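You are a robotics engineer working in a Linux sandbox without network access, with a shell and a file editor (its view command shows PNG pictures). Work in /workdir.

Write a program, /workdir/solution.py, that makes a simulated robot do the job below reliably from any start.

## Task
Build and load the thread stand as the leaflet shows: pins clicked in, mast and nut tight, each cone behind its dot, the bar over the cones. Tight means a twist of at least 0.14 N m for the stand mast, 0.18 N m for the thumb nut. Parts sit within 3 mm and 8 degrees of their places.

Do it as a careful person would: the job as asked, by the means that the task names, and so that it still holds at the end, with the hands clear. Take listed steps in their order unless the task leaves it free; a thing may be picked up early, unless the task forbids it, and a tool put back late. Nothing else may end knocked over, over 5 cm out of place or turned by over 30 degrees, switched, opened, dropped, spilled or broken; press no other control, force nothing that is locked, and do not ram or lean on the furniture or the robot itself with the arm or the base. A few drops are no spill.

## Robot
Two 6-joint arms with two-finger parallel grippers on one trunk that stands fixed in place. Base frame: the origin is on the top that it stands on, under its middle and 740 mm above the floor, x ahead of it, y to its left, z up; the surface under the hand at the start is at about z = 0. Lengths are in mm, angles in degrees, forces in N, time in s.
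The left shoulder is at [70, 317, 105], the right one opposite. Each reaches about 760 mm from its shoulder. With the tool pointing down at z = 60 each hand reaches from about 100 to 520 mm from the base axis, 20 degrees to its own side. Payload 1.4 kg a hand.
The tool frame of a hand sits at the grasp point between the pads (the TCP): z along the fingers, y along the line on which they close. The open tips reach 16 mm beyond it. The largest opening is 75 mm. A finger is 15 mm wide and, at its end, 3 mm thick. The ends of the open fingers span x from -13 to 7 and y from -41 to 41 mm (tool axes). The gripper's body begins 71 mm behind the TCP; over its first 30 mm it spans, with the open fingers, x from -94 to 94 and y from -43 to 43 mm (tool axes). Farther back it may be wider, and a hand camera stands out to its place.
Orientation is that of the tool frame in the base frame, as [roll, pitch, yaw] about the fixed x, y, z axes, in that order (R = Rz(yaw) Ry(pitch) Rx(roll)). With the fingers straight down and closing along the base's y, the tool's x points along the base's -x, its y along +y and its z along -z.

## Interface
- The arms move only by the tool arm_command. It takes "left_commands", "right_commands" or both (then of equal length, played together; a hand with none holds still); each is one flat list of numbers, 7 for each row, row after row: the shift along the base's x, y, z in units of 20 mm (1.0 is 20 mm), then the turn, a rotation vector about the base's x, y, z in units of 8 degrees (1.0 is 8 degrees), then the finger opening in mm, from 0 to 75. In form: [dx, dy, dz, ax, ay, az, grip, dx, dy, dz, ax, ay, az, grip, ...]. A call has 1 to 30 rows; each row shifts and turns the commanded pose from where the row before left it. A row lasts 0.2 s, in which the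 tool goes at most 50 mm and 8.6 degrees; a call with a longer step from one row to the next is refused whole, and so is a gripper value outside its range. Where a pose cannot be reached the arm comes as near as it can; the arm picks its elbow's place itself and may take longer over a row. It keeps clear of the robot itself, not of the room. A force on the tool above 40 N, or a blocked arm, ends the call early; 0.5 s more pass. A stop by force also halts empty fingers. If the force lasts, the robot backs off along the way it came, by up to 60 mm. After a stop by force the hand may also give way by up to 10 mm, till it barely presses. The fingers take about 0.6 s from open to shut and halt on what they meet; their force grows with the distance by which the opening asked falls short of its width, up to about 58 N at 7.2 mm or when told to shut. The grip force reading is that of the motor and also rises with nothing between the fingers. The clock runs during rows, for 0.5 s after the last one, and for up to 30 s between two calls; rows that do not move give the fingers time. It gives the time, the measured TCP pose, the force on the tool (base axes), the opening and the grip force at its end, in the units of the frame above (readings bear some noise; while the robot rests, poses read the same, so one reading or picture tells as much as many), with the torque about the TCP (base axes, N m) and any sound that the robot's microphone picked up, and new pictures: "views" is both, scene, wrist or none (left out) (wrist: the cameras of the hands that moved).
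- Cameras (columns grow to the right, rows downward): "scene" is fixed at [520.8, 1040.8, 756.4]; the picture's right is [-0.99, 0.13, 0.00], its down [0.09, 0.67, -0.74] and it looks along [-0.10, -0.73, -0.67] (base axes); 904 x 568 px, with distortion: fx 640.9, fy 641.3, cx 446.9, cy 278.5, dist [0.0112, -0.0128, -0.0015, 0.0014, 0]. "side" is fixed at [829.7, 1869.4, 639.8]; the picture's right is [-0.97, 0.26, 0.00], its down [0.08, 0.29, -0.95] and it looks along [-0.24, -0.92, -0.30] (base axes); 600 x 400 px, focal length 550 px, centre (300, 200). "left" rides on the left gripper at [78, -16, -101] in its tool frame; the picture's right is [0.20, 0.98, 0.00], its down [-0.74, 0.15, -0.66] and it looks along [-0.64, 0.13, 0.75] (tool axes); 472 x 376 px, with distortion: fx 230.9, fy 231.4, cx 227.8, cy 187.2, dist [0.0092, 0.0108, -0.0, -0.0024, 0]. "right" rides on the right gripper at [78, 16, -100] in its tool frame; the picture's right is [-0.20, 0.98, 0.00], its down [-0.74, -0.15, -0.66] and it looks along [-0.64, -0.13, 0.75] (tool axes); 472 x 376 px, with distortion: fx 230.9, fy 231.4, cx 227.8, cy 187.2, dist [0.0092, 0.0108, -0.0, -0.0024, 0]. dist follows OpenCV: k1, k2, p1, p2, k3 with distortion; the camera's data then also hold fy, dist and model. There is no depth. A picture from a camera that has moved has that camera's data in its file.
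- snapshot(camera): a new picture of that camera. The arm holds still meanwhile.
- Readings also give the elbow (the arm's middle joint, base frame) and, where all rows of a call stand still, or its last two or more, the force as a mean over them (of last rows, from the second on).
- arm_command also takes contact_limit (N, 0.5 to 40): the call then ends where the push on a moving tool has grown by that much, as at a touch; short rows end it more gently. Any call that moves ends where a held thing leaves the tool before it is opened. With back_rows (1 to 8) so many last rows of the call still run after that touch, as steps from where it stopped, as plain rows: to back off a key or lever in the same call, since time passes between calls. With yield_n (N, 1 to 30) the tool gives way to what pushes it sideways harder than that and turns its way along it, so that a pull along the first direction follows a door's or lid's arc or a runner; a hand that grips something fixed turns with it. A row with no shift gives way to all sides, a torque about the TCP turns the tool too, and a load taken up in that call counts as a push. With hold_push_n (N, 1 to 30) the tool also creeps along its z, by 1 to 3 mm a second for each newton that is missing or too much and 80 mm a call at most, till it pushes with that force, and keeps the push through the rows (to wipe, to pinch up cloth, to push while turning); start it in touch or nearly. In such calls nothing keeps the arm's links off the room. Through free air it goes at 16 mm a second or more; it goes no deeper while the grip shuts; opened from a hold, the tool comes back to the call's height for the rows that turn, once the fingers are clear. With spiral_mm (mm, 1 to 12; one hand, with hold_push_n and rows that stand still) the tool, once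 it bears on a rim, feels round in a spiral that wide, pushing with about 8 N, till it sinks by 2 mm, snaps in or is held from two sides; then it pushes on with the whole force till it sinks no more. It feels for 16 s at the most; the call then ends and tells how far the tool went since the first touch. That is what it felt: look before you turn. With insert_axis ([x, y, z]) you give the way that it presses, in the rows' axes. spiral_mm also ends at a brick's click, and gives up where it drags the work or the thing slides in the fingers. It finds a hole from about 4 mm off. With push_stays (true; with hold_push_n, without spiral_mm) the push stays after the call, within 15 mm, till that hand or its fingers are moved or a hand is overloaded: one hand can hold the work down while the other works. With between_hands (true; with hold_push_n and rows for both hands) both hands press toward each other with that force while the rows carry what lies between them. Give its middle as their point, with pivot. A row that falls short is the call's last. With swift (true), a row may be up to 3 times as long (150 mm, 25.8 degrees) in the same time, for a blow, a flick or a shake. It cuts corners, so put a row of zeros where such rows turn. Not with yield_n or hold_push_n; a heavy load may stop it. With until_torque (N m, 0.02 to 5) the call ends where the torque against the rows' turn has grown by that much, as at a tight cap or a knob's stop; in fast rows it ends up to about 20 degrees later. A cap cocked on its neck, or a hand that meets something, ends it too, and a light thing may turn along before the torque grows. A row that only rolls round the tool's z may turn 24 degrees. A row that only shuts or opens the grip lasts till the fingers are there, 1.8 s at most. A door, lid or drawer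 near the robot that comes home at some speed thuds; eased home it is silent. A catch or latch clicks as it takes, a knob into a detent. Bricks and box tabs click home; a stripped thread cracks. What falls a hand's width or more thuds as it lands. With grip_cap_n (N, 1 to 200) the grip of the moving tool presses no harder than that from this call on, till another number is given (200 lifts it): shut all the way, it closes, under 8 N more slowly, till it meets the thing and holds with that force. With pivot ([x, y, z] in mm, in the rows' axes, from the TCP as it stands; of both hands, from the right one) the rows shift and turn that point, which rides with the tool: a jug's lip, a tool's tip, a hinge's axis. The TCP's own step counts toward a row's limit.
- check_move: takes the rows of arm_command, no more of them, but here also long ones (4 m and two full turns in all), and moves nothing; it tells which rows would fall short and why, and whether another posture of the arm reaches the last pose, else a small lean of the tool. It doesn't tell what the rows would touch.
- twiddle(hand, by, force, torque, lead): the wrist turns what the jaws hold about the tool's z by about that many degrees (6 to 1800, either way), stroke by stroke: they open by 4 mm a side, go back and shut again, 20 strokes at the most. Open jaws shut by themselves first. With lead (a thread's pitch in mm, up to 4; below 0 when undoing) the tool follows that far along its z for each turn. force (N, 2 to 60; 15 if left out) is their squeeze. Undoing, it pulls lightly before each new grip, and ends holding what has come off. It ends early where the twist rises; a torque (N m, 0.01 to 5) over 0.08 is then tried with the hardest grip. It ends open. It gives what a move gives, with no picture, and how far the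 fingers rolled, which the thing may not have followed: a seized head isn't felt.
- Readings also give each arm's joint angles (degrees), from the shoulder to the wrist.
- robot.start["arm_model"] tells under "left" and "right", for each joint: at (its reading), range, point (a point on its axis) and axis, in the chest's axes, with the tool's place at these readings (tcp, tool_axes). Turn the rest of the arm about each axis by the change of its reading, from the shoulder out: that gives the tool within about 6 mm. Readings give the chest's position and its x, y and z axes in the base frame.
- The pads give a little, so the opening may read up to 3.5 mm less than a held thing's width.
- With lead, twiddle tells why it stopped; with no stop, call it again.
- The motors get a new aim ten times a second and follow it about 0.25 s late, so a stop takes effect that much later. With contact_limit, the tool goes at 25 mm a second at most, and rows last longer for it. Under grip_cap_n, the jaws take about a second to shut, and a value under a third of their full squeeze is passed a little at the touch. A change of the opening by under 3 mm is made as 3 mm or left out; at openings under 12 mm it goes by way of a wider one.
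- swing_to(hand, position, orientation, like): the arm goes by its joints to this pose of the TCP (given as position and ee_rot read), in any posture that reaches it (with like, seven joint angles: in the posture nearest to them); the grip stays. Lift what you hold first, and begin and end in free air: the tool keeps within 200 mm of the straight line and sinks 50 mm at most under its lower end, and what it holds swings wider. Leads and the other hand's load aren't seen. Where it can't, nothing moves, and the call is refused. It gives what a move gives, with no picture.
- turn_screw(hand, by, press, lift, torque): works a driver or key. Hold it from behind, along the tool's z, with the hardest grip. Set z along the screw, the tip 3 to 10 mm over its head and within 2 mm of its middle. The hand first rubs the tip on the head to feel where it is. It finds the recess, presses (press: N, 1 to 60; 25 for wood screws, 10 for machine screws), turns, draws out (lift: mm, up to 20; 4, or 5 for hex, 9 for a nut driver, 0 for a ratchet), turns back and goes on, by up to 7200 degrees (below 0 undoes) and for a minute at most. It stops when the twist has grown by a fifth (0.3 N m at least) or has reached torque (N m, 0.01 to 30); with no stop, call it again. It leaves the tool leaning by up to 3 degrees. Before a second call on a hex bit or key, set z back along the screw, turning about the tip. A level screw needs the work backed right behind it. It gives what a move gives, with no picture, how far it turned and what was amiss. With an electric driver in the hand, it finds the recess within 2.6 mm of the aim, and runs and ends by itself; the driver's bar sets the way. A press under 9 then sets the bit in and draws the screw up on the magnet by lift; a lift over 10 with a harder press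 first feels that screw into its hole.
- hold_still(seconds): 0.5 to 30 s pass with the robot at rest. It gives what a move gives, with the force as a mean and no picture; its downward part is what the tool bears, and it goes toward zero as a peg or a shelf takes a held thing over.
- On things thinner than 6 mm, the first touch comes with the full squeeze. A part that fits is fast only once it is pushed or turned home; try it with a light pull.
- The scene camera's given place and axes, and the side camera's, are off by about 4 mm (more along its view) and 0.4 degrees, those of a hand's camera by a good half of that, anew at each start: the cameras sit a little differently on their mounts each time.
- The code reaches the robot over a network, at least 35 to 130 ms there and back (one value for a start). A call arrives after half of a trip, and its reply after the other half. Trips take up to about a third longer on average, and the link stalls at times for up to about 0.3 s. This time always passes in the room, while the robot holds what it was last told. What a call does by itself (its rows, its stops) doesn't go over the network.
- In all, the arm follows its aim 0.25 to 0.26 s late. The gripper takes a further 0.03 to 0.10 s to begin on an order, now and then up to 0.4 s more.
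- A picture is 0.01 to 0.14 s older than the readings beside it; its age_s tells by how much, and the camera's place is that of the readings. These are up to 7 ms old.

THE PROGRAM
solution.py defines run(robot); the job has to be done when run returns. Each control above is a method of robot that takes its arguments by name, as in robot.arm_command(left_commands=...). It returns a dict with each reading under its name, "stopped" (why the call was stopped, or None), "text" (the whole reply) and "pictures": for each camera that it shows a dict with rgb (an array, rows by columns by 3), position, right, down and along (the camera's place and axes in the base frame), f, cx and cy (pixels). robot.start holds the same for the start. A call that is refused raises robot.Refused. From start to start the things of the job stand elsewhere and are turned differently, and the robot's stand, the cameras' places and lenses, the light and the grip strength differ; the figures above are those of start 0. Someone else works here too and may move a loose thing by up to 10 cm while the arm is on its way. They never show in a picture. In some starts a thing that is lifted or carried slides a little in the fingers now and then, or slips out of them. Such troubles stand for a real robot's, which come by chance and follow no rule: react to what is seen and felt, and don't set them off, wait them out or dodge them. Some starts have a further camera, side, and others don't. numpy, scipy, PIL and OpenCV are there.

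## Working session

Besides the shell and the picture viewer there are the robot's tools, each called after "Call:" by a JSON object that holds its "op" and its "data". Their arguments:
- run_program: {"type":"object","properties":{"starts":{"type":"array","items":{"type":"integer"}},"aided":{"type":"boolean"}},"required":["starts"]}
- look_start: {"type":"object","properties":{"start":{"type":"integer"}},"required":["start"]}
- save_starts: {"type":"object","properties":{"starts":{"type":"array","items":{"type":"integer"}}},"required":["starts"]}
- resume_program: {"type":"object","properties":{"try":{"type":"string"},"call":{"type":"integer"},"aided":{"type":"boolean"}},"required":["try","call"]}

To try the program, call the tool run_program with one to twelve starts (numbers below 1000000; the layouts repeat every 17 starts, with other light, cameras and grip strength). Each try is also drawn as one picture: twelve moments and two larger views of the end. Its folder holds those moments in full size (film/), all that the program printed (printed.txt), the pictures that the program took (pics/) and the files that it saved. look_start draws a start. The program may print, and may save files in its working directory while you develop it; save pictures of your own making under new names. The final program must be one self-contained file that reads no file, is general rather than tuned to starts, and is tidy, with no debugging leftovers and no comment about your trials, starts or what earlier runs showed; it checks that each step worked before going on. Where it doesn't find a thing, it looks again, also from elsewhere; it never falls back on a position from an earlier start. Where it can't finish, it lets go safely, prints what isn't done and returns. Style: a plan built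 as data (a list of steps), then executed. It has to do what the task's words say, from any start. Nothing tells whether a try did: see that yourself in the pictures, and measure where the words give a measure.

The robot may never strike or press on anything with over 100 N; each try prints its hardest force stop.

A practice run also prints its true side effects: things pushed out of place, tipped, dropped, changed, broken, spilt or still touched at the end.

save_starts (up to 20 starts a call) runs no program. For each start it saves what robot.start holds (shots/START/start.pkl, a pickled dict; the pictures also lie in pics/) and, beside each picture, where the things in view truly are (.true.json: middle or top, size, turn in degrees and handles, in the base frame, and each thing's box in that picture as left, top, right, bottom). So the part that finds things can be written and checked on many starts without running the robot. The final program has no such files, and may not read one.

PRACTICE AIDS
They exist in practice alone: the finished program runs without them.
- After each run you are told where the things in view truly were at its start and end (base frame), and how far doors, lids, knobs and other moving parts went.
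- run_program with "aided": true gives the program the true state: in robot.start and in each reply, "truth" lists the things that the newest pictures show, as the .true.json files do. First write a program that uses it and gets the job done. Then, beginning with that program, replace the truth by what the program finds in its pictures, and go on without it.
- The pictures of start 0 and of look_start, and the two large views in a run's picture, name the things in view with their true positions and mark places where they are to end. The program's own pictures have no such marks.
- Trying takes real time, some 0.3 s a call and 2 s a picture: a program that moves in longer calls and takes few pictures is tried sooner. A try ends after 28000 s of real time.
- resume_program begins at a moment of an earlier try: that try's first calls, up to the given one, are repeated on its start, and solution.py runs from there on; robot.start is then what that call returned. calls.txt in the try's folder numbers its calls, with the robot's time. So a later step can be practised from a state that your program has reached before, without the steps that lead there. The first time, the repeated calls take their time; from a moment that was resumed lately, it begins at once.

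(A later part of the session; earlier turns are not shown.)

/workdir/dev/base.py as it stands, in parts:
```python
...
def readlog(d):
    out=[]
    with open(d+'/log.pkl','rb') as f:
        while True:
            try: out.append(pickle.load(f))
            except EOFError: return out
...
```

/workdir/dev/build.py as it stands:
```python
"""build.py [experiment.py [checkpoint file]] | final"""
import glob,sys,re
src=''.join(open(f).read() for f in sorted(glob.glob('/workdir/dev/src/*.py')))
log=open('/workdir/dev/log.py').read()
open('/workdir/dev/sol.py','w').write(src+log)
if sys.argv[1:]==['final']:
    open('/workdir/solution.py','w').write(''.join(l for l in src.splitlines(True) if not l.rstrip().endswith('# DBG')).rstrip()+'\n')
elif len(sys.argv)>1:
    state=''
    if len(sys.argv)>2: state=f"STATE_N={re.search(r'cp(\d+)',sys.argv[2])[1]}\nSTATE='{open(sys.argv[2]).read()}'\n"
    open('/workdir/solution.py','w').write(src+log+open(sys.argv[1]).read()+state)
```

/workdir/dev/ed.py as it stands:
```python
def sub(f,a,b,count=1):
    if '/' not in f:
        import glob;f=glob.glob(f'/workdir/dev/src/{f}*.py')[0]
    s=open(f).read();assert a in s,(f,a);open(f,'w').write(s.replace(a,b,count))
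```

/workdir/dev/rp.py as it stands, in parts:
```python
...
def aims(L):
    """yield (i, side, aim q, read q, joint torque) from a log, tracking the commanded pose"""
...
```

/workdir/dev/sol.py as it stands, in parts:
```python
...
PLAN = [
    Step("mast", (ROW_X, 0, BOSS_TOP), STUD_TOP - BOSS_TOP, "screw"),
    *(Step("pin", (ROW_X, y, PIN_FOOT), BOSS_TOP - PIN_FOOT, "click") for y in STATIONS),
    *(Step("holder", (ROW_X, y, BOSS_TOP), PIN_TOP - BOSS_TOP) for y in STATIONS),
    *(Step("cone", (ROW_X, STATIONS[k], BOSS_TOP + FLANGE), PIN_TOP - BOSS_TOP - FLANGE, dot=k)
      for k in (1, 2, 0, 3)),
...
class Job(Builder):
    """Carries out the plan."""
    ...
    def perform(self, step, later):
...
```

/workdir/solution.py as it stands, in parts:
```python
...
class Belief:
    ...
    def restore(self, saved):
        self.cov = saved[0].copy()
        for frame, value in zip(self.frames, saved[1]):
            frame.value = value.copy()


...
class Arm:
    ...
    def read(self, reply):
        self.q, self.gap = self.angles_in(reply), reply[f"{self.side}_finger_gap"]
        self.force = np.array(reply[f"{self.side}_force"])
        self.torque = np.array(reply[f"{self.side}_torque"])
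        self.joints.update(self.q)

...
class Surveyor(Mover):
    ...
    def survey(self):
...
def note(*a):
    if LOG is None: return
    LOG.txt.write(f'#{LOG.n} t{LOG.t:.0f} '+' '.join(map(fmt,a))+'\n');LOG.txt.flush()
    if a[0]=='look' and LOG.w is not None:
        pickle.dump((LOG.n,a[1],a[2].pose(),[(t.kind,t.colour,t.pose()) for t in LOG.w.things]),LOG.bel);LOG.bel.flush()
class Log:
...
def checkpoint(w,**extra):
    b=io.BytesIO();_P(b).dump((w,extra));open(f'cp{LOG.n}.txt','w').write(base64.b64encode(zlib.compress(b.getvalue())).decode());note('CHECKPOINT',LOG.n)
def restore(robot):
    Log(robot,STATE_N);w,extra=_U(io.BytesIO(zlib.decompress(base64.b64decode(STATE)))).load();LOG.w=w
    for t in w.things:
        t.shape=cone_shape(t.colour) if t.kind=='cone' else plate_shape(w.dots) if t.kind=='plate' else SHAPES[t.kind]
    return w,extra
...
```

```bash
cd /workdir && cat dev/src/80_hands.py dev/src/85_fasten.py dev/src/90_plan.py; cat tmp/e10.py; cat tmp/t20.py; cat dev/ov.py dev/rp.py dev/tw.py
```

```text
# ---------------------------------------------------------------- taking and putting

# Where to try next, in the table's plane, when a part has come down on the rim of its guide.
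PROBES = [np.zeros(3)] * 2 + [r * towards(a) for r, step in ((1.8, 240), (1.8, 300), (3.2, 140))
                              for a in np.arange(3 if r < 2 else 9) * step + step / 2]


class Handler(Surveyor):
    """Takes things, brings them to their places by sight and by touch, and lets them go."""

    def take(self, thing, reach):
        arm, grip = reach.arm, GRIPS[thing.kind]

        def goal(part=0.0):
            return shifted(thing.pose() @ grip.tool(reach.spin, reach.lean), part * reach.standoff)

        if not self.other(arm).parked:
            self.make_way(self.other(arm), arm, arm.angles_for(goal(1))[0])
        self.travel(arm, arm.angles_for(goal(1))[0], grip.wide)
        arm.retreat = reach.standoff * 0
        self.expect(arm, thing)
        self.settle(arm, goal(1), 3, tries=2)
        self.steer(arm, goal(0.35))
        self.expect(arm, thing)
        self.steer(arm, goal())
        self.look(arm.side)
        self.settle(arm, goal(), 1.3)
        self.close_on(arm, thing)
        thing.hand_over(arm.tool)
        arm.held, arm.spin = thing, reach.spin
        self.belief.loosen(thing.index, spread(1, 0.3, 1, bool(thing.shape.slabs)))
        self.centre_in_hand(arm)
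        self.steer(arm, shifted(arm.tool.pose(), LIFT * UP), push=0)
        arm.doubt += 2
        self.check_hold(arm)

    def expect(self, arm, thing):
        """Make sure that the hand's camera shows a thing where it is believed to be."""
        count, share = self.look(arm.side).support.get(thing, (0, 0))
        if count >= 10 and share < 0.45:
            raise Astray(thing)

    def close_on(self, arm, thing, squeeze=None):
        grip = GRIPS[thing.kind]
        self.set_grip(arm, 0, grip_cap_n=squeeze or grip.squeeze)
        note("closed", thing.name, arm.gap, inv(thing.pose()) @ arm.tool.pose())  # DBG
        if not grip.width - 6 < arm.gap < grip.width + 4:
            raise Trouble(f"the fingers did not get hold of the {thing.name}")

    def centre_in_hand(self, arm):
        """Learn that the pads hold the thing midway between them and square to them."""
        thing = arm.held
        height = GRIPS[thing.kind].height
        points = [(0, 0, height - 40), (0, 0, height + 40)]
        if thing.shape.slabs:
            points += [(0, 40, height)]
        across = thing.value[1, :3]
        slopes = np.zeros((len(points), len(self.belief.cov)))
        slopes[:, thing.index] = [np.r_[across, np.cross(p, across)] for p in points]
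        self.belief.observe(slopes, -carry(thing.value, points)[:, 1], 0.4)

    def check_hold(self, arm):
        """Look whether the thing is still in the hand, and whether it has slid there."""
        thing = arm.held
        if arm.gap < GRIPS[thing.kind].width - 7:
            raise Trouble(f"the {thing.name} has slipped out of the fingers")
        view = self.look(arm.side)
        note("inhand", thing.value, view.support.get(thing))  # DBG
        return view

    def holding_at(self, reach, height=0.0, aside=(0, 0, 0)):
        """The tool's pose that has the held thing at some height over its place."""
        arm = reach.arm
        T = reach.place.pose() @ pose(height * UP + aside, yaw=reach.spin - arm.spin)
        return T @ inv(arm.held.value)

    def offset(self, reach):
        """Where the held thing's foot is, seen from its place."""
        return carry(inv(reach.place.pose()), reach.arm.held.at())

    def bring(self, reach, height):
        arm = reach.arm
        self.travel(arm, arm.angles_for(self.holding_at(reach, height))[0])
        self.check_hold(arm)

    def enter(self, reach, mouth):
        """Lower the held thing into the mouth of its guide, feeling for it if need be."""
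        arm = reach.arm
        self.steer(arm, self.holding_at(reach, mouth + 7))
        for aside in PROBES:
            self.check_hold(arm)
            for _ in range(4):
                self.alight(arm, self.holding_at(reach, mouth + 4, aside))
                if norm((self.offset(reach) - aside)[:2]) < 1.2:
                    break
            before = self.offset(reach)  # DBG
            here, below = arm.angles_for(np.array([self.holding_at(reach, mouth + z) for z in (4, -8)]))
            self.play(arm, arm.aim + np.outer(np.linspace(0.2, 1, 5), below - here))
            note("probe", aside, before - mouth * UP, self.offset(reach) - mouth * UP, arm.force)  # DBG
            if self.offset(reach)[2] < mouth - 3:
                return
            self.steer(arm, self.holding_at(reach, mouth + 6), push=0)
        raise Trouble(f"the {arm.held.name} did not find its way in")

    def lower(self, reach):
        """Go on down till the held thing bears on something; returns its height over its place."""
        arm = reach.arm
        self.steer(arm, self.holding_at(reach, 0), 8, push=0)
        return self.press(reach, 3)

    def press(self, reach, push):
        height = self.offset(reach)[2]
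        self.steer(reach.arm, self.holding_at(reach, height - 1), push=push)
        note("press", push, self.offset(reach), reach.arm.force)  # DBG
        return self.offset(reach)[2]

    def settle_in(self, reach, sigma):
        """From now on the held thing counts as standing at its place, as high as it has got."""
        arm, place = reach.arm, reach.place
        T = pose(self.offset(reach)[2] * UP, yaw=reach.spin - arm.spin)
        arm.held.put(place.parent, place.value @ T, sigma)
        arm.held, arm.doubt = None, arm.doubt + 2

    def let_go(self, reach, thing):
        arm = reach.arm
        self.relax(arm)
        self.set_grip(arm, GRIPS[thing.kind].loose)
        self.steer(arm, shifted(arm.tool.pose(), reach.standoff))
        return self.look(arm.side)


# ---------------------------------------------------------------- fastening

TIGHT = {"mast": 0.14, "nut": 0.18}  # N m
TWIST_MARGIN = 0.08


class Builder(Handler):
    """Fastens the parts that are in their places."""

    def arc(self, reach, thing, start, end, **options):
        """Turn the hand about a thing's axis from one spin to another."""
        grip = GRIPS[thing.kind]
        spins = np.linspace(start, end, 2 + int(abs(end - start) / 5))[1:]
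        poses = [thing.pose() @ grip.tool(spin, reach.lean) for spin in spins]
        self.follow(reach.arm, reach.arm.angles_for(np.array(poses)), **options)

    def stroke_ends(self, reach, thing, spin):
        """The spins between which the hand can turn freely about a thing."""
        grip = GRIPS[thing.kind]
        space = Space(self, reach.arm, grip.loose, work=(thing, thing.pose()))
        ends = []
        for sense in (1, -1):
            spins = spin + sense * np.arange(0, 61, 5)
            merit = comfort(space, np.array([thing.pose() @ grip.tool(s, reach.lean) for s in spins]))
            free = np.cumprod(merit[1:] >= min(0, reach.merit - 2)).sum()
            ends.append(spins[max(free, 3)])
        return ends

    def screw(self, reach, thing):
        """Turn a part clockwise, stroke by stroke, till two strokes in a row end against its seat.
        The squeeze is such that the pads slip before the thread comes to harm."""
        arm, grip = reach.arm, GRIPS[thing.kind]
        spin = bearing(inv(thing.pose())[:3, :3] @ np.cross(arm.tool.pose()[:3, 1], UP))
        first, last = self.stroke_ends(reach, thing, spin)
        idle, tight, turn, squeeze = [], 0, 0, grip.squeeze
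        while turn < 3000:
            self.arc(reach, thing, spin, last, pace=16, push=2)
            turn, twist = turn + spin - last, arm.torque[2] - np.median(idle or [0.1])
            note("stroke", spin, last, turn, twist, arm.torque[2], thing.value[:3, 3])  # DBG
            tight = tight + 1 if twist > TIGHT[thing.kind] + TWIST_MARGIN else 0
            if tight == 2:
                return
            if not tight and twist > 0.13:
                squeeze += 6
            self.relax(arm)
            self.set_grip(arm, grip.loose)
            spin = last + 25 if tight else first
            self.arc(reach, thing, last, spin, pace=26)
            idle.append(-arm.torque[2])
            self.belief.loosen(thing.index, spread(z=0.5))
            self.look(arm.side)
            self.settle(arm, thing.pose() @ grip.tool(spin, reach.lean), 1.5, tries=4, height=1.2)
            self.close_on(arm, thing, squeeze)
        raise Trouble(f"the {thing.name} does not get tight")

    def click(self, reach):
        """Press a part down harder and harder till it clicks home."""
        for push in (8, 14, 20, 26, 31):
            self.press(reach, push)
        self.press(reach, 0)


# ---------------------------------------------------------------- the plan

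@dataclass(frozen=True)
class Step:
    """A part and its place on the plate."""
    kind: str
    foot: tuple  # in the plate's frame
    mouth: float  # how far above its place the part meets what guides it there
    fastening: str = None
    dot: int = None  # the dot whose colour the part has to have

    def __str__(self):
        return f"the {self.kind} at {self.foot[1]:.0f} mm along the row"


PIN_FOOT, FLANGE = 16.0, 4.0
PIN_TOP, BAR_FOOT = PIN_FOOT + PIN_LENGTH, BOSS_TOP + MAST_SHOULDER
PLAN = [
    Step("mast", (ROW_X, 0, BOSS_TOP), STUD_TOP - BOSS_TOP, "screw"),
    *(Step("pin", (ROW_X, y, PIN_FOOT), BOSS_TOP - PIN_FOOT, "click") for y in STATIONS),
    *(Step("holder", (ROW_X, y, BOSS_TOP), PIN_TOP - BOSS_TOP) for y in STATIONS),
    *(Step("cone", (ROW_X, STATIONS[k], BOSS_TOP + FLANGE), PIN_TOP - BOSS_TOP - FLANGE, dot=k)
      for k in (1, 2, 0, 3)),
    Step("bar", (ROW_X, 0, BAR_FOOT), MAST_LENGTH - MAST_SHOULDER, "swivel"),
    Step("nut", (ROW_X, 0, BAR_FOOT + 10), MAST_LENGTH - MAST_SHOULDER - 10, "screw"),
    Step("cushion", (RING_X, 0, PLATE_TOP), 7.2),
]
HOVER = 16.0


class Job(Builder):
    """Carries out the plan."""

    def seat_reaches(self, step, thing):
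        yaws = range(0, 180, 15) if step.fastening == "swivel" else [0]
        places = [Fixed(self.plate, self.plate.pose() @ pose(step.foot, yaw=yaw)) for yaw in yaws]
        return puts(self, thing, places, step.mouth + HOVER, 30 * (step.fastening == "screw"))

    def choose(self, step, later):
        """The carry for a step that leaves the best ones for the later steps of its kind; if none
        is good, the first carry of a relay."""
        colour = None if step.dot is None else self.dots[step.dot]
        parts = [t for t in self.all(step.kind, colour) if t.parent is not self.plate]
        steps = [step] + [s for s in later if (s.kind, s.dot) == (step.kind, step.dot)]
        seats = [self.seat_reaches(s, parts[0]) for s in steps]
        carries = [[best_carry(part, reach, seat) for seat in seats]
                   for part, reach in ((part, takes(self, part, part)) for part in parts)]
        order = max(itertools.permutations(carries),
                    key=lambda rows: sum(np.clip(row[k].merit, -8, 9) for k, row in enumerate(rows)))
        direct = order[0][0]
        if direct.merit < 0 and direct.thing.parent is self.table:
            merit, first = relay(self, direct.thing, seats[0])
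            if merit > direct.merit + 3:
                return first
        if direct.merit < -20:
            raise Trouble(f"no arm can bring the {direct.thing.name} to its place")
        return direct

    def set_down(self, carry):
        self.bring(carry.put, 25)
        self.lower(carry.put)
        self.settle_in(carry.put, spread(3, 0.1, 0.03, 2))
        carry.thing.value[2, 3] = 0
        self.let_go(carry.put, carry.thing)

    def mount(self, step, carry):
        reach, thing = carry.put, carry.thing
        self.bring(reach, step.mouth + HOVER)
        self.enter(reach, step.mouth)
        self.lower(reach)
        if step.fastening == "click":
            self.click(reach)
        self.settle_in(reach, spread(0.4, 1.5, 0.5, 3 * bool(thing.shape.slabs)))
        if step.fastening == "screw":
            self.screw(reach, thing)
        view = self.let_go(reach, thing)
        note("MOUNTED", thing.name, thing.value, view.support.get(thing))  # DBG

    def perform(self, step, later):
        while True:
            carry = self.choose(step, later)
            note("CARRY", carry.thing.name, carry.merit, carry.take.arm.side, carry.take.lean, carry.take.spin, carry.put.spin, carry.put.place.pose())  # DBG
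            self.take(carry.thing, carry.take)
            if carry.put.place.parent is self.plate:
                return self.mount(step, carry)
            self.set_down(carry)
def run(robot):
    w,x=restore(robot);arm=w.arms['right'];t=w.all('mast')[0];b=x['b'];s=x['s'];grip=GRIPS['mast']
    P=t.pose();at=lambda s:P@grip.tool(s,b.lean)
    for k in range(14):
        s-=1.5 if k<8 else 3
        w.follow(arm,arm.angles_for(at(s)),pace=14,push=0)
        d=arm.aim-arm.q-arm.sag-arm.lag*arm.way
        w.belief.loosen(w.plate.index,spread(1,0,0,1));w.look('left')
        note('turn',s,'d',d,'Tz',arm.torque[2],'hand',bearing(-arm.tool.pose()[:3,0]),'plate',w.plate.at()[:2],bearing(w.plate.pose()[:3,0]))
    w.set_grip(arm,40)
import sys;sys.path.insert(0,'/workdir/dev')
from tw import *
for n in map(int,sys.argv[1:]):
    w=layout(n,Job);w.dots=THREAD_COLOURS;t0=time.time();out=f'{n} y{w.plate.at()[1]:.0f}'
    for k,s in enumerate(PLAN):
        try:
            for i in range(3):
                c=w.choose(s,PLAN[k+1:]);out+=f' {s.kind[:3]}:{c.take.arm.side[0]}{c.take.lean:.0f}/{c.merit:.0f}'
                c.thing.put(c.put.place.parent,c.put.place.value,spread())
                if c.thing.parent is w.plate: break
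                out+='>'
            if s.kind=='bar': c.thing.value=pose(s.foot)
        except (Trouble,IndexError) as e:
            out+=f' {s.kind.upper()}!'
            P=[t for t in w.all(s.kind,None if s.dot is None else w.dots[s.dot]) if t.parent is not w.plate]
            if P: P[0].put(w.plate,pose(s.foot),spread())
    print(out,'%.0fs'%(time.time()-t0),flush=True)
"""ov.py RUN cams a b [cols scale] : pictures with the believed outlines"""
from rp import *
d=sys.argv[1];L=readlog(d);B=[]
with open(d+'/belief.pkl','rb') as f:
    while True:
        try: B.append(pickle.load(f))
        except EOFError: break
a,b=int(sys.argv[3]),int(sys.argv[4]);cols=int(sys.argv[5]) if len(sys.argv)>5 else 3;sc=float(sys.argv[6]) if len(sys.argv)>6 else 1.2
crop=eval(sys.argv[7]) if len(sys.argv)>7 else None
ims=[]
for n,c,T,things in B:
    if c not in sys.argv[2].split(',') or not a<=n<=b: continue
    p=[e for e in L if e[3]==n][-1][2]['pictures'][c];bl=Belief();v=View(p,Frame(bl,None,T,spread()),POLE_BALLS[:1]);v.raw=p['rgb']
    G=[Thing(bl,k,None,P,spread(),col) for k,col,P in things if k!='easel']
    im=draw(v,G,sc)
    if crop: x0,y0,x1,y1=[int(x*sc) for x in crop];im=im[y0:y1,x0:x1]
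    ims.append(lab(im,f'{n}{c[0]}'))
mont(ims,'/workdir/tmp/m.png',cols)
import sys;sys.path.insert(0,'/workdir/dev')
from vt import *
class R: pass
def world_of(L,cls=World):
    r=R();r.start=L[0][2];return cls(r)
def feed(w,e):
    if 'left_position' in e[2]:
        for a in w.arms.values(): a.read(e[2])
def tonepic(v):
    pal=np.array([(128,95,65),(110,110,110),(255,255,255),(0,0,0),(130,200,180),(255,100,170),(230,200,0),(0,160,0),(200,0,0),(0,0,220)],np.uint8)
    im=pal[v.tones()];im[v.hidden()>0]//=2;im[v.hidden()>0,2]+=90;return im
def aims(L):
    """yield (i, side, aim q, read q, joint torque) from a log, tracking the commanded pose"""
    w=world_of(L);C={s:forward(s,w.arms[s].q)[0][0] for s in SIGN}
    for i,e in enumerate(L[1:],1):
        if 'left_position' not in e[2]: continue
        feed(w,e)
        for s in SIGN:
            rows=e[1].get(s+'_commands')
            if rows is None: continue
            for r in np.reshape(rows,(-1,7)): C[s]=pose(C[s][:3,3]+20*r[:3],rot(r[3:6]*8*DEG)@C[s][:3,:3])
            a=w.arms[s];T,P,A=[x[0] for x in forward(s,a.q)]
            tau=np.cross(A,T[:3,3]-P)@a.force/1000+A@a.torque
            if e[2]['stopped'] or 'out of reach' in e[2]['text']: C[s]=T;continue
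            yield i,s,inverse(s,C[s])[0],a.q,tau
import sol as _sol
def load_cp(path):
    import base64,zlib,io
    _sol.LOG=None
    return _sol._U(io.BytesIO(zlib.decompress(base64.b64decode(open(path).read())))).load()
def aims2(L,cp):
    w,_=load_cp(cp);C={s:forward(s,w.arms[s].aim)[0][0] for s in SIGN}
    for i,e in enumerate(L[1:],1):
        if 'left_position' not in e[2]: continue
        feed(w,e)
        for s in SIGN:
            rows=e[1].get(s+'_commands')
            if rows is None: continue
            for r in np.reshape(rows,(-1,7)): C[s]=pose(C[s][:3,3]+20*r[:3],rot(r[3:6]*8*DEG)@C[s][:3,:3])
            a=w.arms[s];T,P,A=[x[0] for x in forward(s,a.q)]
            yield i,s,inverse(s,C[s])[0],a.q,np.cross(A,T[:3,3]-P)@a.force/1000+A@a.torque
from rp import *
def layout(n,cls=Mover):
    r=R();r.start=pickle.load(open(f'/workdir/shots/{n}/start.pkl','rb'));w=cls(r)
    V=[w.view('scene',r.start['pictures']['scene'])];v=V[0]
    w.plate=pl=w.discover(V,'plate')
    TR=truth(n)
    for o in TR:
        k=KIND.get(o['name'])
        if k in (None,'pin','mast'): continue
        col=None
        if k=='cone':
            col=max([c for c in THREAD_COLOURS if not w.all('cone',c)],key=lambda c:sum(v.lookup(v.tones(),v.project(np.array([*o['centre'][:2],z])))==TONES.index(c) for z in range(10,100,5)))
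        w.add(k,w.table,pose((*o['centre'][:2],0),yaw=o['yaw']-90),spread(.3,.05,.02,.3),col)
    m=[o for o in TR if o['name']=='stand mast'][0];ps=[o for o in TR if o['name']=='spool pin']
    d=np.mean([o['centre'][:2] for o in ps],0)-m['centre'][:2]
    w.rack=w.add('rack',w.table,pose((*m['centre'][:2],0),yaw=bearing(d)-90)@pose((0,-RACK_MAST,0)),spread(.7,.05,.02,.5))
    for r,val,s in IN_RACK: w.add(r,w.rack,val,s)
    ea=w.add('easel',w.table,pl.pose()@pose((250,-55,0)),spread(25,0,0,4));lf=w.add('leaflet',ea,LEAFLET_ON_EASEL,spread(1,1,.5,.1))
    w.trial(V,[lf],.45,100)
    return w
```

View /workdir/start0/pics/000_scene.png

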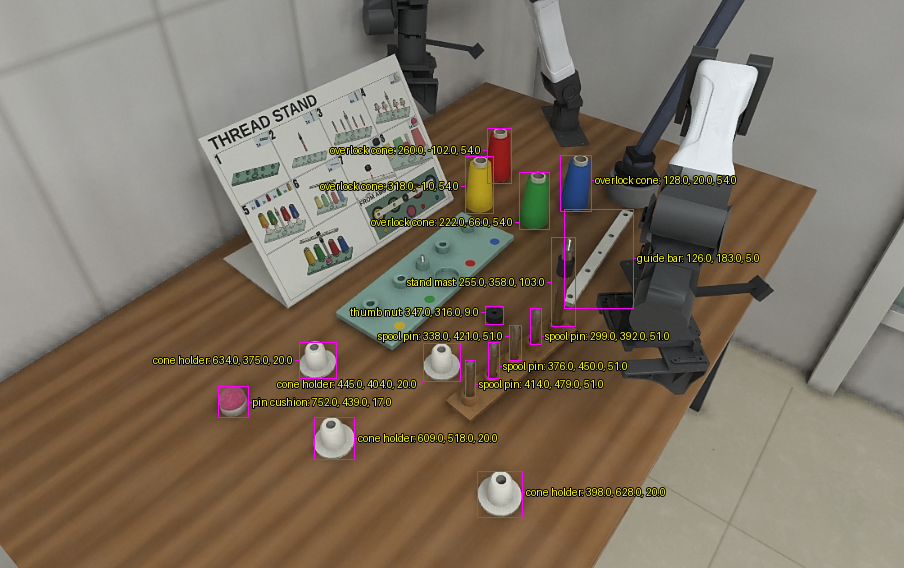

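View /workdir/tmp/leaf.png

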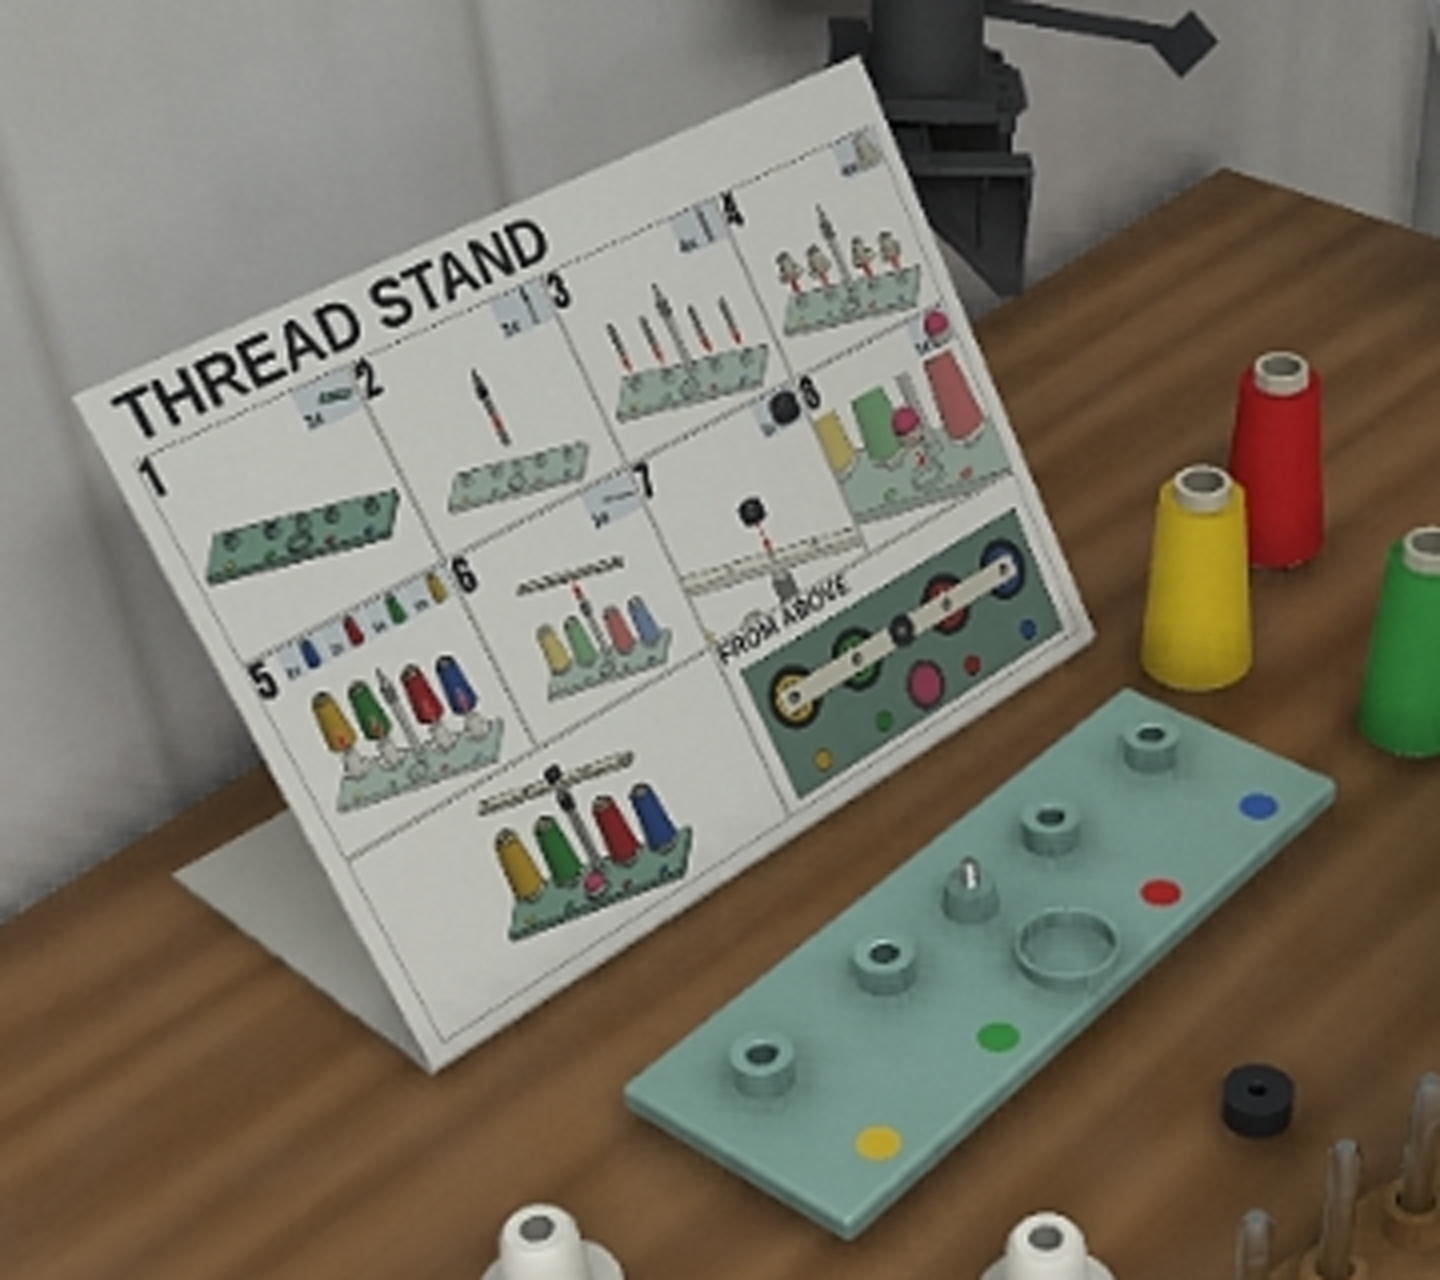

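```bash
cd /workdir && python3 - <<'E'
import sys;sys.path.insert(0,'dev')
from ed import sub
sub('80',"        arm.retreat = reach.standoff * 0\n","")
E
cat > tmp/e11.py <<'E'
import traceback
def run(robot):
    if 'STATE' in globals():
        w,x=restore(robot);k0=x['k']
    else:
        r=Log(robot);w=r.w=Job(r);w.survey();k0=0;checkpoint(w,k=0)
    for k in range(k0,len(PLAN)):
        t0=time.process_time()
        try: w.perform(PLAN[k],PLAN[k+1:])
        except Exception as e:
            note('FAIL',traceback.format_exc());print('FAIL',k,repr(e));return
        checkpoint(w,k=k+1);note('DONE',k,str(PLAN[k]),time.process_time()-t0)
E
python3 dev/build.py tmp/e11.py && python3 -c "import ast;ast.parse(open('solution.py').read())"
```

```text
(no output)
```

Call:
{"op": "run_program", "data": {"starts": [1]}}

```text
start 1: the program ran to its end; ended at 389 s after 213 calls; force stops 1, the hardest at 42 N; side effects: cone pin4 is still touched; picture: runs/015_start1/film.png
truly, at the start (base frame, mm): cone holder middle [459.0, 161.0, 20.0], turned -58.0 degrees; overlock cone middle [429.0, -355.0, 54.0], turned -110.0 degrees; cone holder middle [169.0, -30.0, 20.0], turned 58.0 degrees; overlock cone middle [328.0, -342.0, 54.0], turned -10.0 degrees; cone holder middle [642.0, 208.0, 20.0], turned 44.0 degrees; overlock cone middle [526.0, -469.0, 54.0], turned -69.0 degrees; cone holder middle [149.0, 177.0, 20.0], turned -143.0 degrees; overlock cone middle [329.0, -438.0, 54.0], turned -106.0 degrees; guide bar middle [187.0, -247.0, 5.0], turned -92.0 degrees; pin cushion middle [201.0, 67.0, 17.0], turned 5.0 degrees; spool pin middle [308.0, 161.0, 51.0], turned -98.0 degrees; spool pin middle [301.0, 113.0, 51.0], turned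 -98.0 degrees; spool pin middle [295.0, 66.0, 51.0], turned -98.0 degrees; spool pin middle [289.0, 18.0, 51.0], turned -98.0 degrees; stand mast middle [281.0, -37.0, 103.0], turned -98.0 degrees; thumb nut middle [282.0, -126.0, 9.0], turned -72.0 degrees
truly, at the end (base frame, mm): cone holder middle [459.0, 161.0, 20.0], turned -58.0 degrees; overlock cone middle [429.0, -355.0, 54.0], turned -110.0 degrees; cone holder middle [169.0, -30.0, 20.0], turned 58.0 degrees; overlock cone middle [328.0, -342.0, 54.0], turned -10.0 degrees; cone holder middle [642.0, 208.0, 20.0], turned 44.0 degrees; overlock cone middle [526.0, -469.0, 54.0], turned -69.0 degrees; cone holder middle [149.0, 177.0, 20.0], turned -143.0 degrees; overlock cone middle [329.0, -438.0, 54.0], turned -106.0 degrees; guide bar middle [187.0, -247.0, 5.0], turned -92.0 degrees; pin cushion middle [201.0, 67.0, 17.0], turned 5.0 degrees; spool pin middle [438.0, 35.0, 57.0], turned -112.0 degrees; spool pin middle [438.0, -42.0, 57.0], turned -120.0 degrees; spool pin middle [294.0, 65.0, 51.0], turned -98.0 degrees; spool pin middle [438.0, -158.0, 57.0], turned -130.0 degrees; stand mast middle [438.0, -100.0, 123.0], turned -120.0 degrees; thumb nut middle [282.0, -126.0, 9.0], turned -72.0 degrees
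FAIL 3 Trouble('the right arm was stopped: stopped in row 5 (right hand): the force on the tool passed its limit at 42 N (the readings are from after the stop); the commanded pose is now the measured one')
```

```bash
cd /workdir && grep -v -e look -e settle runs/015_start1/notes.txt | cut -c1-260
```

```text
#7 t19 CHECKPOINT 7
#7 t19 CARRY mast 4.21 right 25.00 50 20 P[443.78 -102.06 29.67][0.01 0.00 0.05]
#15 t32 closed mast 24.10 P[-0.99 -1.01 133.65][-66.76 141.75 14.70]
#17 t34 inhand P[54.17 0.20 122.30][67.07 -142.31 -14.31] (94, np.float64(0.9042553191489362))
#19 t36 inhand P[54.13 0.09 122.42][67.08 -142.29 -14.37] (95, np.float64(0.9578947368421052))
#21 t38 inhand P[54.05 0.08 122.49][67.08 -142.29 -14.37] (95, np.float64(0.9473684210526315))
#23 t41 probe [0.00 0.00 0.00] [0.12 0.80 2.97] [-1.58 1.29 -7.16] [4.90 0.50 3.50]
#25 t43 press 3 [-0.61 1.66 4.52] [-2.80 -1.80 0.00]
#26 t46 stroke 50.75 10.75 40.00 -0.02 0.08 [18.00 -0.00 34.22]
#32 t57 closed mast 24.10 P[-2.20 1.11 133.45][-129.75 98.29 29.32]
#34 t65 stroke 105.75 10.75 135.00 0.03 0.09 [18.10 -0.01 33.68]
#42 t78 closed mast 24.10 P[-2.11 0.37 133.45][-129.96 97.84 29.04]
#44 t86 stroke 105.75 10.75 230.00 -0.02 0.02 [18.12 0.01 33.32]
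#49 t95 closed mast 24.10 P[-0.15 -0.39 134.12][-129.63 98.06 28.80]
#51 t103 stroke 105.75 10.75 325.00 0.00 0.04 [18.14 0.03 33.08]
#56 t113 closed mast 24.10 P[0.03 -0.13 134.26][-130.07 97.91 28.49]
#58 t121 stroke 105.75 10.75 420.00 0.05 0.08 [18.17 0.05 32.71]
#64 t131 closed mast 24.10 P[-1.77 -0.38 133.73][-129.66 98.21 28.75]
#66 t139 stroke 105.75 10.75 515.00 0.08 0.12 [18.19 0.07 32.36]
#72 t150 closed mast 24.10 P[-0.58 -0.01 134.57][-129.92 98.03 28.74]
#74 t158 stroke 105.75 10.75 610.00 0.00 0.04 [18.19 0.09 31.99]
#79 t168 closed mast 24.10 P[-0.33 0.14 135.21][-129.80 97.87 28.97]
#81 t176 stroke 105.75 10.75 705.00 0.06 0.10 [18.21 0.11 31.66]
#86 t186 closed mast 24.10 P[-0.21 0.33 134.56][-129.81 97.86 29.36]
#88 t194 stroke 105.75 10.75 800.00 -0.04 0.00 [18.22 0.13 31.31]
#93 t202 closed mast 24.10 P[0.07 -0.43 134.60][-129.71 98.09 29.07]
#95 t211 stroke 105.75 10.75 895.00 0.02 0.06 [18.23 0.15 30.83]
#100 t220 closed mast 24.10 P[-0.37 0.77 133.50][-129.66 98.15 28.77]
#102 t228 stroke 105.75 10.75 990.00 -0.01 0.03 [18.23 0.16 30.68]
#107 t237 closed mast 24.10 P[-0.48 0.91 133.99][-130.02 97.93 29.22]
#109 t245 stroke 105.75 10.75 1085.00 0.17 0.21 [18.25 0.18 30.31]
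#114 t254 closed mast 24.10 P[-0.16 0.51 134.27][-129.70 98.21 28.71]
#116 t263 stroke 105.75 10.75 1180.00 0.29 0.33 [18.25 0.18 30.02]
#123 t270 closed mast 24.10 P[0.54 -0.07 135.31][-47.68 148.25 10.61]
#124 t273 stroke 35.75 10.75 1205.00 0.30 0.34 [18.15 0.02 30.28]
#128 t277 MOUNTED mast P[18.13 0.02 30.31][0.11 0.00 -30.00] (63, np.float64(0.9206349206349206))
#128 t277 CHECKPOINT 128
#128 t277 DONE 0 the mast at 0 mm along the row 5.38
#128 t277 CARRY pin 4.07 left 15.00 350 330 P[441.13 33.37 15.88][-0.01 0.01 -0.25]
#136 t290 closed pin 10.80 P[-0.09 -0.10 58.68][14.18 164.38 -1.71]
#138 t292 inhand P[14.62 0.08 56.71][-14.20 -164.60 1.92] (33, np.float64(0.9393939393939394))
#140 t295 inhand P[14.54 0.08 56.76][-14.21 -164.68 1.90] (33, np.float64(0.9393939393939394))
#142 t296 inhand P[14.55 0.05 56.82][-14.22 -164.69 1.86] (32, np.float64(0.90625))
#144 t299 probe [0.00 0.00 0.00] [0.62 0.03 2.66] [0.20 -0.78 -9.13] [6.70 -4.90 1.40]
#146 t301 press 3 [0.63 -0.04 0.91] [-2.50 1.50 0.70]
#147 t302 press 8 [0.18 -0.12 -0.06] [-1.90 1.60 5.60]
#148 t303   REPLY arm_command None ['heard: snap']
#148 t303 press 14 [0.40 1.10 -2.27] [-3.20 1.70 12.10]
#149 t304 press 20 [-0.91 -1.10 -2.99] [0.50 0.10 18.80]
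#150 t305 press 26 [-1.11 1.91 -6.29] [-1.00 1.00 24.50]
#151 t306 press 31 [-2.12 2.00 -11.68] [2.50 -1.20 30.20]
#152 t309 press 0 [1.07 -1.33 -0.39] [-0.40 1.40 4.90]
#156 t314 MOUNTED pin P[18.03 135.06 15.78][0.02 0.05 -20.00] (48, np.float64(0.875))
#156 t314 CHECKPOINT 156
#156 t314 DONE 1 the pin at 135 mm along the row 3.95
#156 t314 CARRY pin 3.28 right 15.00 90 60 P[439.78 -43.79 15.91][-0.01 0.02 -0.06]
#165 t329 closed pin 10.40 P[0.23 0.38 60.31][-119.34 119.54 15.61]
#167 t330 inhand P[15.10 0.03 58.36][119.50 -119.71 -15.10] (34, np.float64(0.9705882352941176))
#169 t333 inhand P[15.08 -0.03 58.40][119.54 -119.77 -15.09] (34, np.float64(0.9411764705882353))
#171 t335 inhand P[15.05 -0.04 58.47][119.56 -119.80 -15.05] (34, np.float64(0.8823529411764706))
#174 t339 probe [0.00 0.00 0.00] [-0.66 0.58 3.49] [0.09 -0.00 -7.57] [6.70 5.20 2.30]
#176 t341 press 3 [-0.11 0.34 1.80] [1.50 1.70 1.90]
#177 t342 press 8 [-0.57 -0.06 0.70] [-0.10 0.30 7.10]
#178 t344   REPLY arm_command None ['heard: snap']
#178 t344 press 14 [-0.75 -0.54 -1.28] [-0.60 0.60 14.70]
#179 t344 press 20 [-1.25 -0.81 -1.66] [2.50 2.30 19.80]
#180 t346 press 26 [-2.39 -1.93 -3.65] [-2.60 -1.00 24.40]
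#181 t347 press 31 [-4.11 -2.87 -9.24] [-0.40 0.30 29.00]
#182 t349 press 0 [-0.01 1.15 0.65] [1.00 0.80 3.40]
#186 t354 MOUNTED pin P[18.10 57.91 16.20][0.12 0.10 -30.00] (48, np.float64(0.9375))
#186 t354 CHECKPOINT 186
#186 t354 DONE 2 the pin at 58 mm along the row 3.44
#186 t354 CARRY pin 1.13 right 55.00 60 20 P[439.37 -159.82 15.93][-0.02 0.02 -0.09]
#194 t365 closed pin 10.80 P[-0.39 -0.25 60.93][-64.30 111.46 33.54]
#196 t366 inhand P[49.42 -0.13 35.39][64.32 -111.41 -33.56] (46, np.float64(0.9565217391304348))
#198 t370 inhand P[49.48 -0.16 35.38][64.38 -111.46 -33.50] (46, np.float64(0.9347826086956522))
#200 t371 inhand P[49.38 -0.17 35.44][64.40 -111.47 -33.47] (45, np.float64(0.9555555555555556))
#202 t374 probe [0.00 0.00 0.00] [0.33 -0.30 4.11] [1.71 1.39 -1.53] [-1.70 -1.60 6.10]
#204 t375 inhand P[49.32 -0.18 35.49][64.43 -111.47 -33.43] (45, np.float64(0.9333333333333333))
#206 t379 probe [0.00 0.00 0.00] [-0.67 0.00 4.16] [0.42 0.86 -6.32] [0.40 0.10 2.00]
#208 t381 press 3 [0.51 -0.58 0.48] [-1.90 -0.60 3.00]
#209 t382 press 8 [-1.24 0.48 -0.94] [-0.50 -0.60 9.60]
#210 t384   REPLY arm_command None ['heard: snap']
#210 t384 press 14 [-3.27 -1.42 -4.45] [0.70 0.30 16.00]
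#211 t386 press 20 [-6.87 -3.53 -11.95] [-2.70 -1.50 19.40]
#212 t387 press 26 [-7.83 -2.81 -13.36] [-4.40 -1.80 32.50]
#213 t389   REPLY arm_command stopped in row 5 (right hand): the force on the tool passed its limit at 42 N (the readings are from after the stop); the commanded pose is now the measured one ['stops so far: 1, the hardest at 42 N', 'stopped in row 5 (right han
#213 t389 FAIL Traceback (most recent call last):
  File "solution.py", line 2004, in run
    try: w.perform(PLAN[k],PLAN[k+1:])
         ~~~~~~~~~^^^^^^^^^^^^^^^^^^^^
  File "solution.py", line 1947, in perform
    return self.mount(step, carry)
           ~~~~~~~~~~^^^^^^^^^^^^^
  File "solution.py", line 1934, in mount
    self.click(reach)
    ~~~~~~~~~~^^^^^^^
  File "solution.py", line 1859, in click
    self.press(reach, push)
    ~~~~~~~~~~^^^^^^^^^^^^^
  File "solution.py", line 1782, in press
    self.steer(reach.arm, self.holding_at(reach, height - 1), push=push)
    ~~~~~~~~~~^^^^^^^^^^^^^^^^^^^^^^^^^^^^^^^^^^^^^^^^^^^^^^^^^^^^^^^^^^
  File "solution.py", line 1351, in steer
    return self.follow(arm, self.line(arm, T), pace, **options)
           ~~~~~~~~~~~^^^^^^^^^^^^^^^^^^^^^^^^^^^^^^^^^^^^^^^^^
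  File "solution.py", line 1328, in follow
    raise Trouble(f"the {arm.side} arm was stopped: {reply['stopped']}")
<run_path>.Trouble: the right arm was stopped: stopped in row 5 (right hand): the force on the tool passed its limit at 42 N (the readings are from after the stop); the commanded pose is now the measured one
```

View /workdir/runs/015_start1/film.png

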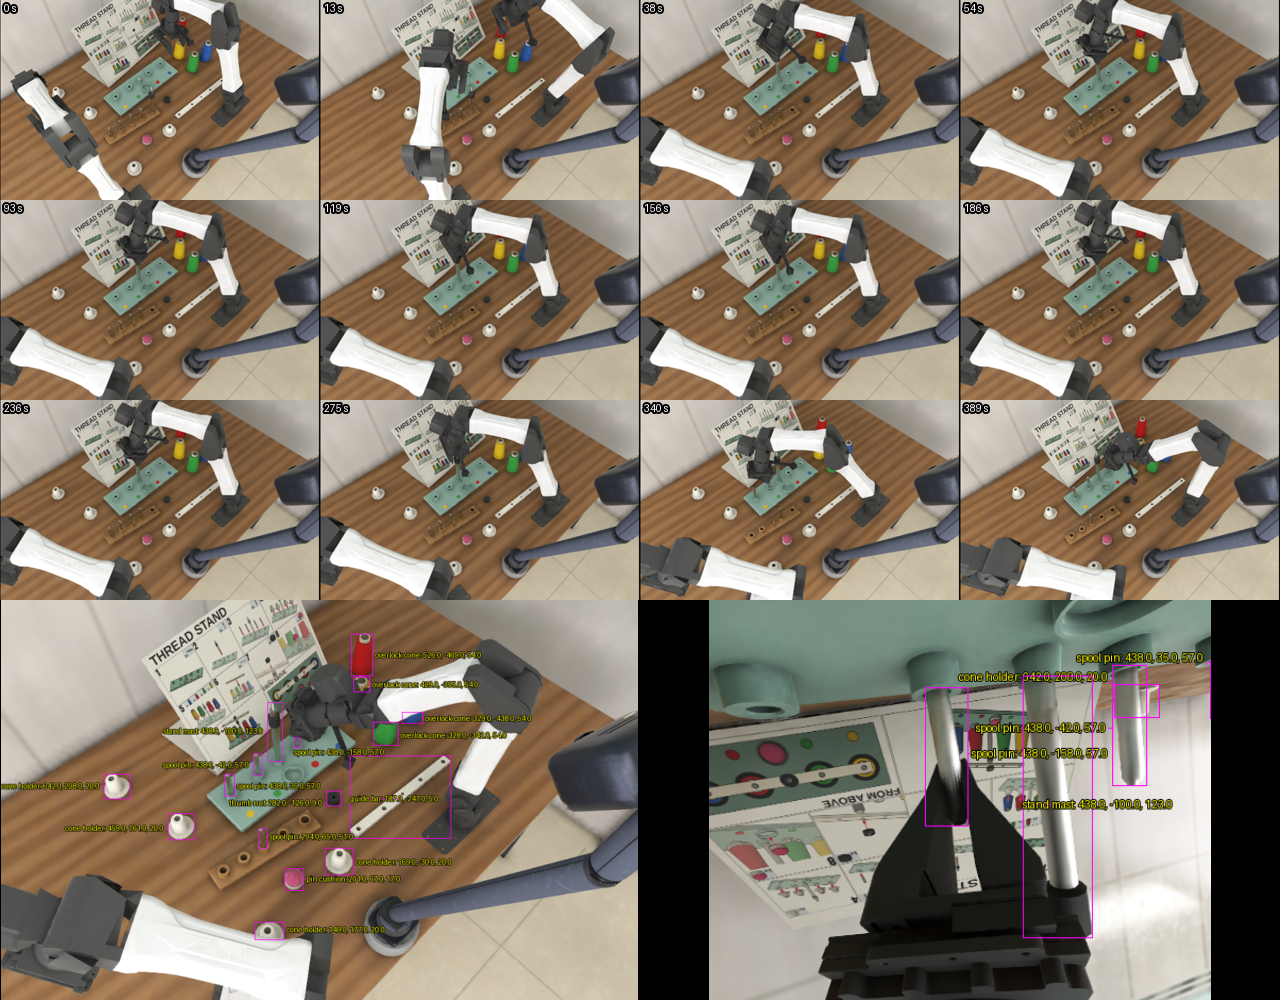

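```bash
cd /workdir && cat > tmp/t25.py <<'E'
import sys;sys.path.insert(0,'/workdir/dev')
from rp import *
L=readlog('runs/015_start1')
for i,s,aim,q,tau in aims(L):
    n=L[i][3]
    if 145<=n<=152 or 175<=n<=182 or 207<=n<=213:
        print(n,s,'q',q,'tau',tau,'gap',L[i][2][s+'_finger_gap'],'tcp',L[i][2][s+'_position'])
E
OMP_NUM_THREADS=1 python3 tmp/t25.py
```

```text
145 left q [34.67 38.93 62.19 62.36 88.88  4.  ] tau [ 0.15 -1.06 -2.27 -1.86 -0.07  0.09] gap 10.4 tcp [438.1, 30.8, 79.2]
146 left q [34.7  39.09 62.2  62.39 88.82  3.84] tau [ 0.1  -0.27  0.44  0.65 -0.04  0.01] gap 10.4 tcp [437.7, 30.7, 77.9]
147 left q [34.74 39.28 62.09 62.51 88.85  3.98] tau [-0.06 -2.42 -0.98  0.46 -0.03 -0.03] gap 10.4 tcp [437.4, 30.5, 76.9]
148 left q [34.64 39.72 61.84 62.72 88.94  4.08] tau [ 0.27 -5.29 -2.52  0.56 -0.2  -0.01] gap 10.4 tcp [437.9, 31.4, 74.6]
149 left q [34.98 39.02 63.21 61.55 88.94  3.92] tau [-0.2  -8.08 -5.03 -0.29 -0.08  0.06] gap 10.4 tcp [436.1, 29.4, 73.9]
150 left q [34.67 39.51 63.11 61.87 88.89  3.92] tau [ -0.06 -10.86  -6.46  -0.28  -0.08  -0.04] gap 10.4 tcp [436.5, 32.0, 70.5]
151 left q [34.68 39.54 64.27 60.87 88.78  3.94] tau [ -0.18 -13.25  -8.73  -1.11  -0.03  -0.02] gap 10.8 tcp [435.7, 32.0, 65.1]
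152 left q [34.75 38.44 63.66 60.96 88.76  4.16] tau [-0.41 -1.96 -0.93  0.32  0.22 -0.07] gap 10.8 tcp [437.6, 29.8, 76.5]
175 right q [ 34.13  42.1   56.44  69.32  83.38 -27.78] tau [ 0.61 -0.76 -1.8  -1.58 -0.24 -0.09] gap 10.4 tcp [442.2, -42.4, 79.5]
176 right q [ 34.15  41.96  56.93  69.06  83.23 -28.06] tau [ 0.23 -0.93 -1.02 -0.59 -0.07 -0.  ] gap 10.4 tcp [441.5, -42.4, 78.4]
177 right q [ 34.19  42.02  57.07  69.    83.38 -27.84] tau [ 0.18 -3.1  -1.87 -0.08 -0.09 -0.02] gap 10.4 tcp [441.1, -42.6, 77.3]
178 right q [ 34.05  42.21  57.19  68.92  83.17 -27.81] tau [ 0.39 -6.67 -4.03 -0.33  0.05 -0.03] gap 10.4 tcp [441.2, -43.1, 75.3]
179 right q [ 34.19  41.79  58.    68.39  83.43 -27.85] tau [ 0.27 -8.68 -5.86 -0.94 -0.03 -0.08] gap 10.4 tcp [440.4, -43.2, 74.9]
180 right q [ 34.13  41.7   58.59  68.16  83.35 -27.85] tau [  0.31 -10.57  -5.75   0.43  -0.04   0.06] gap 10.4 tcp [439.5, -44.2, 72.9]
181 right q [ 34.16  42.67  58.18  68.62  83.35 -27.83] tau [  0.25 -12.85  -7.63  -0.32  -0.03  -0.01] gap 10.4 tcp [438.6, -44.5, 67.3]
182 right q [ 34.18  40.68  59.44  66.96  83.15 -27.83] tau [ 0.04 -1.24 -0.91 -0.07 -0.11  0.04] gap 10.4 tcp [440.8, -42.1, 77.1]
207 right q [ 20.7   -1.36 132.71  -5.52  90.38  -2.11] tau [ 0.05 -0.52 -0.46 -0.15  0.    0.02] gap 10.8 tcp [441.1, -158.9, 75.8]
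208 right q [ 20.55  -1.23 132.53  -5.18  90.13  -2.39] tau [ 0.02 -1.05 -0.54 -0.1   0.01  0.  ] gap 10.8 tcp [441.1, -159.5, 75.1]
209 right q [ 20.99  -1.23 132.74  -5.19  90.73  -1.96] tau [-0.21 -3.62 -3.5  -1.43  0.11  0.02] gap 10.8 tcp [439.5, -158.3, 73.7]
210 right q [ 20.78  -1.22 133.41  -5.57  90.49  -2.16] tau [ 0.03 -5.83 -6.12 -2.48 -0.01  0.01] gap 10.8 tcp [437.7, -160.0, 70.2]
211 right q [ 20.64  -0.6  133.92  -5.6   90.38  -2.18] tau [-0.19 -7.26 -6.51 -2.63  0.11 -0.04] gap 10.8 tcp [435.1, -161.7, 62.7]
212 right q [ 20.84  -0.57 134.26  -5.97  90.48  -2.18] tau [ -0.03 -11.98 -10.81  -4.3    0.05  -0.05] gap 10.8 tcp [434.1, -160.9, 61.3]
```

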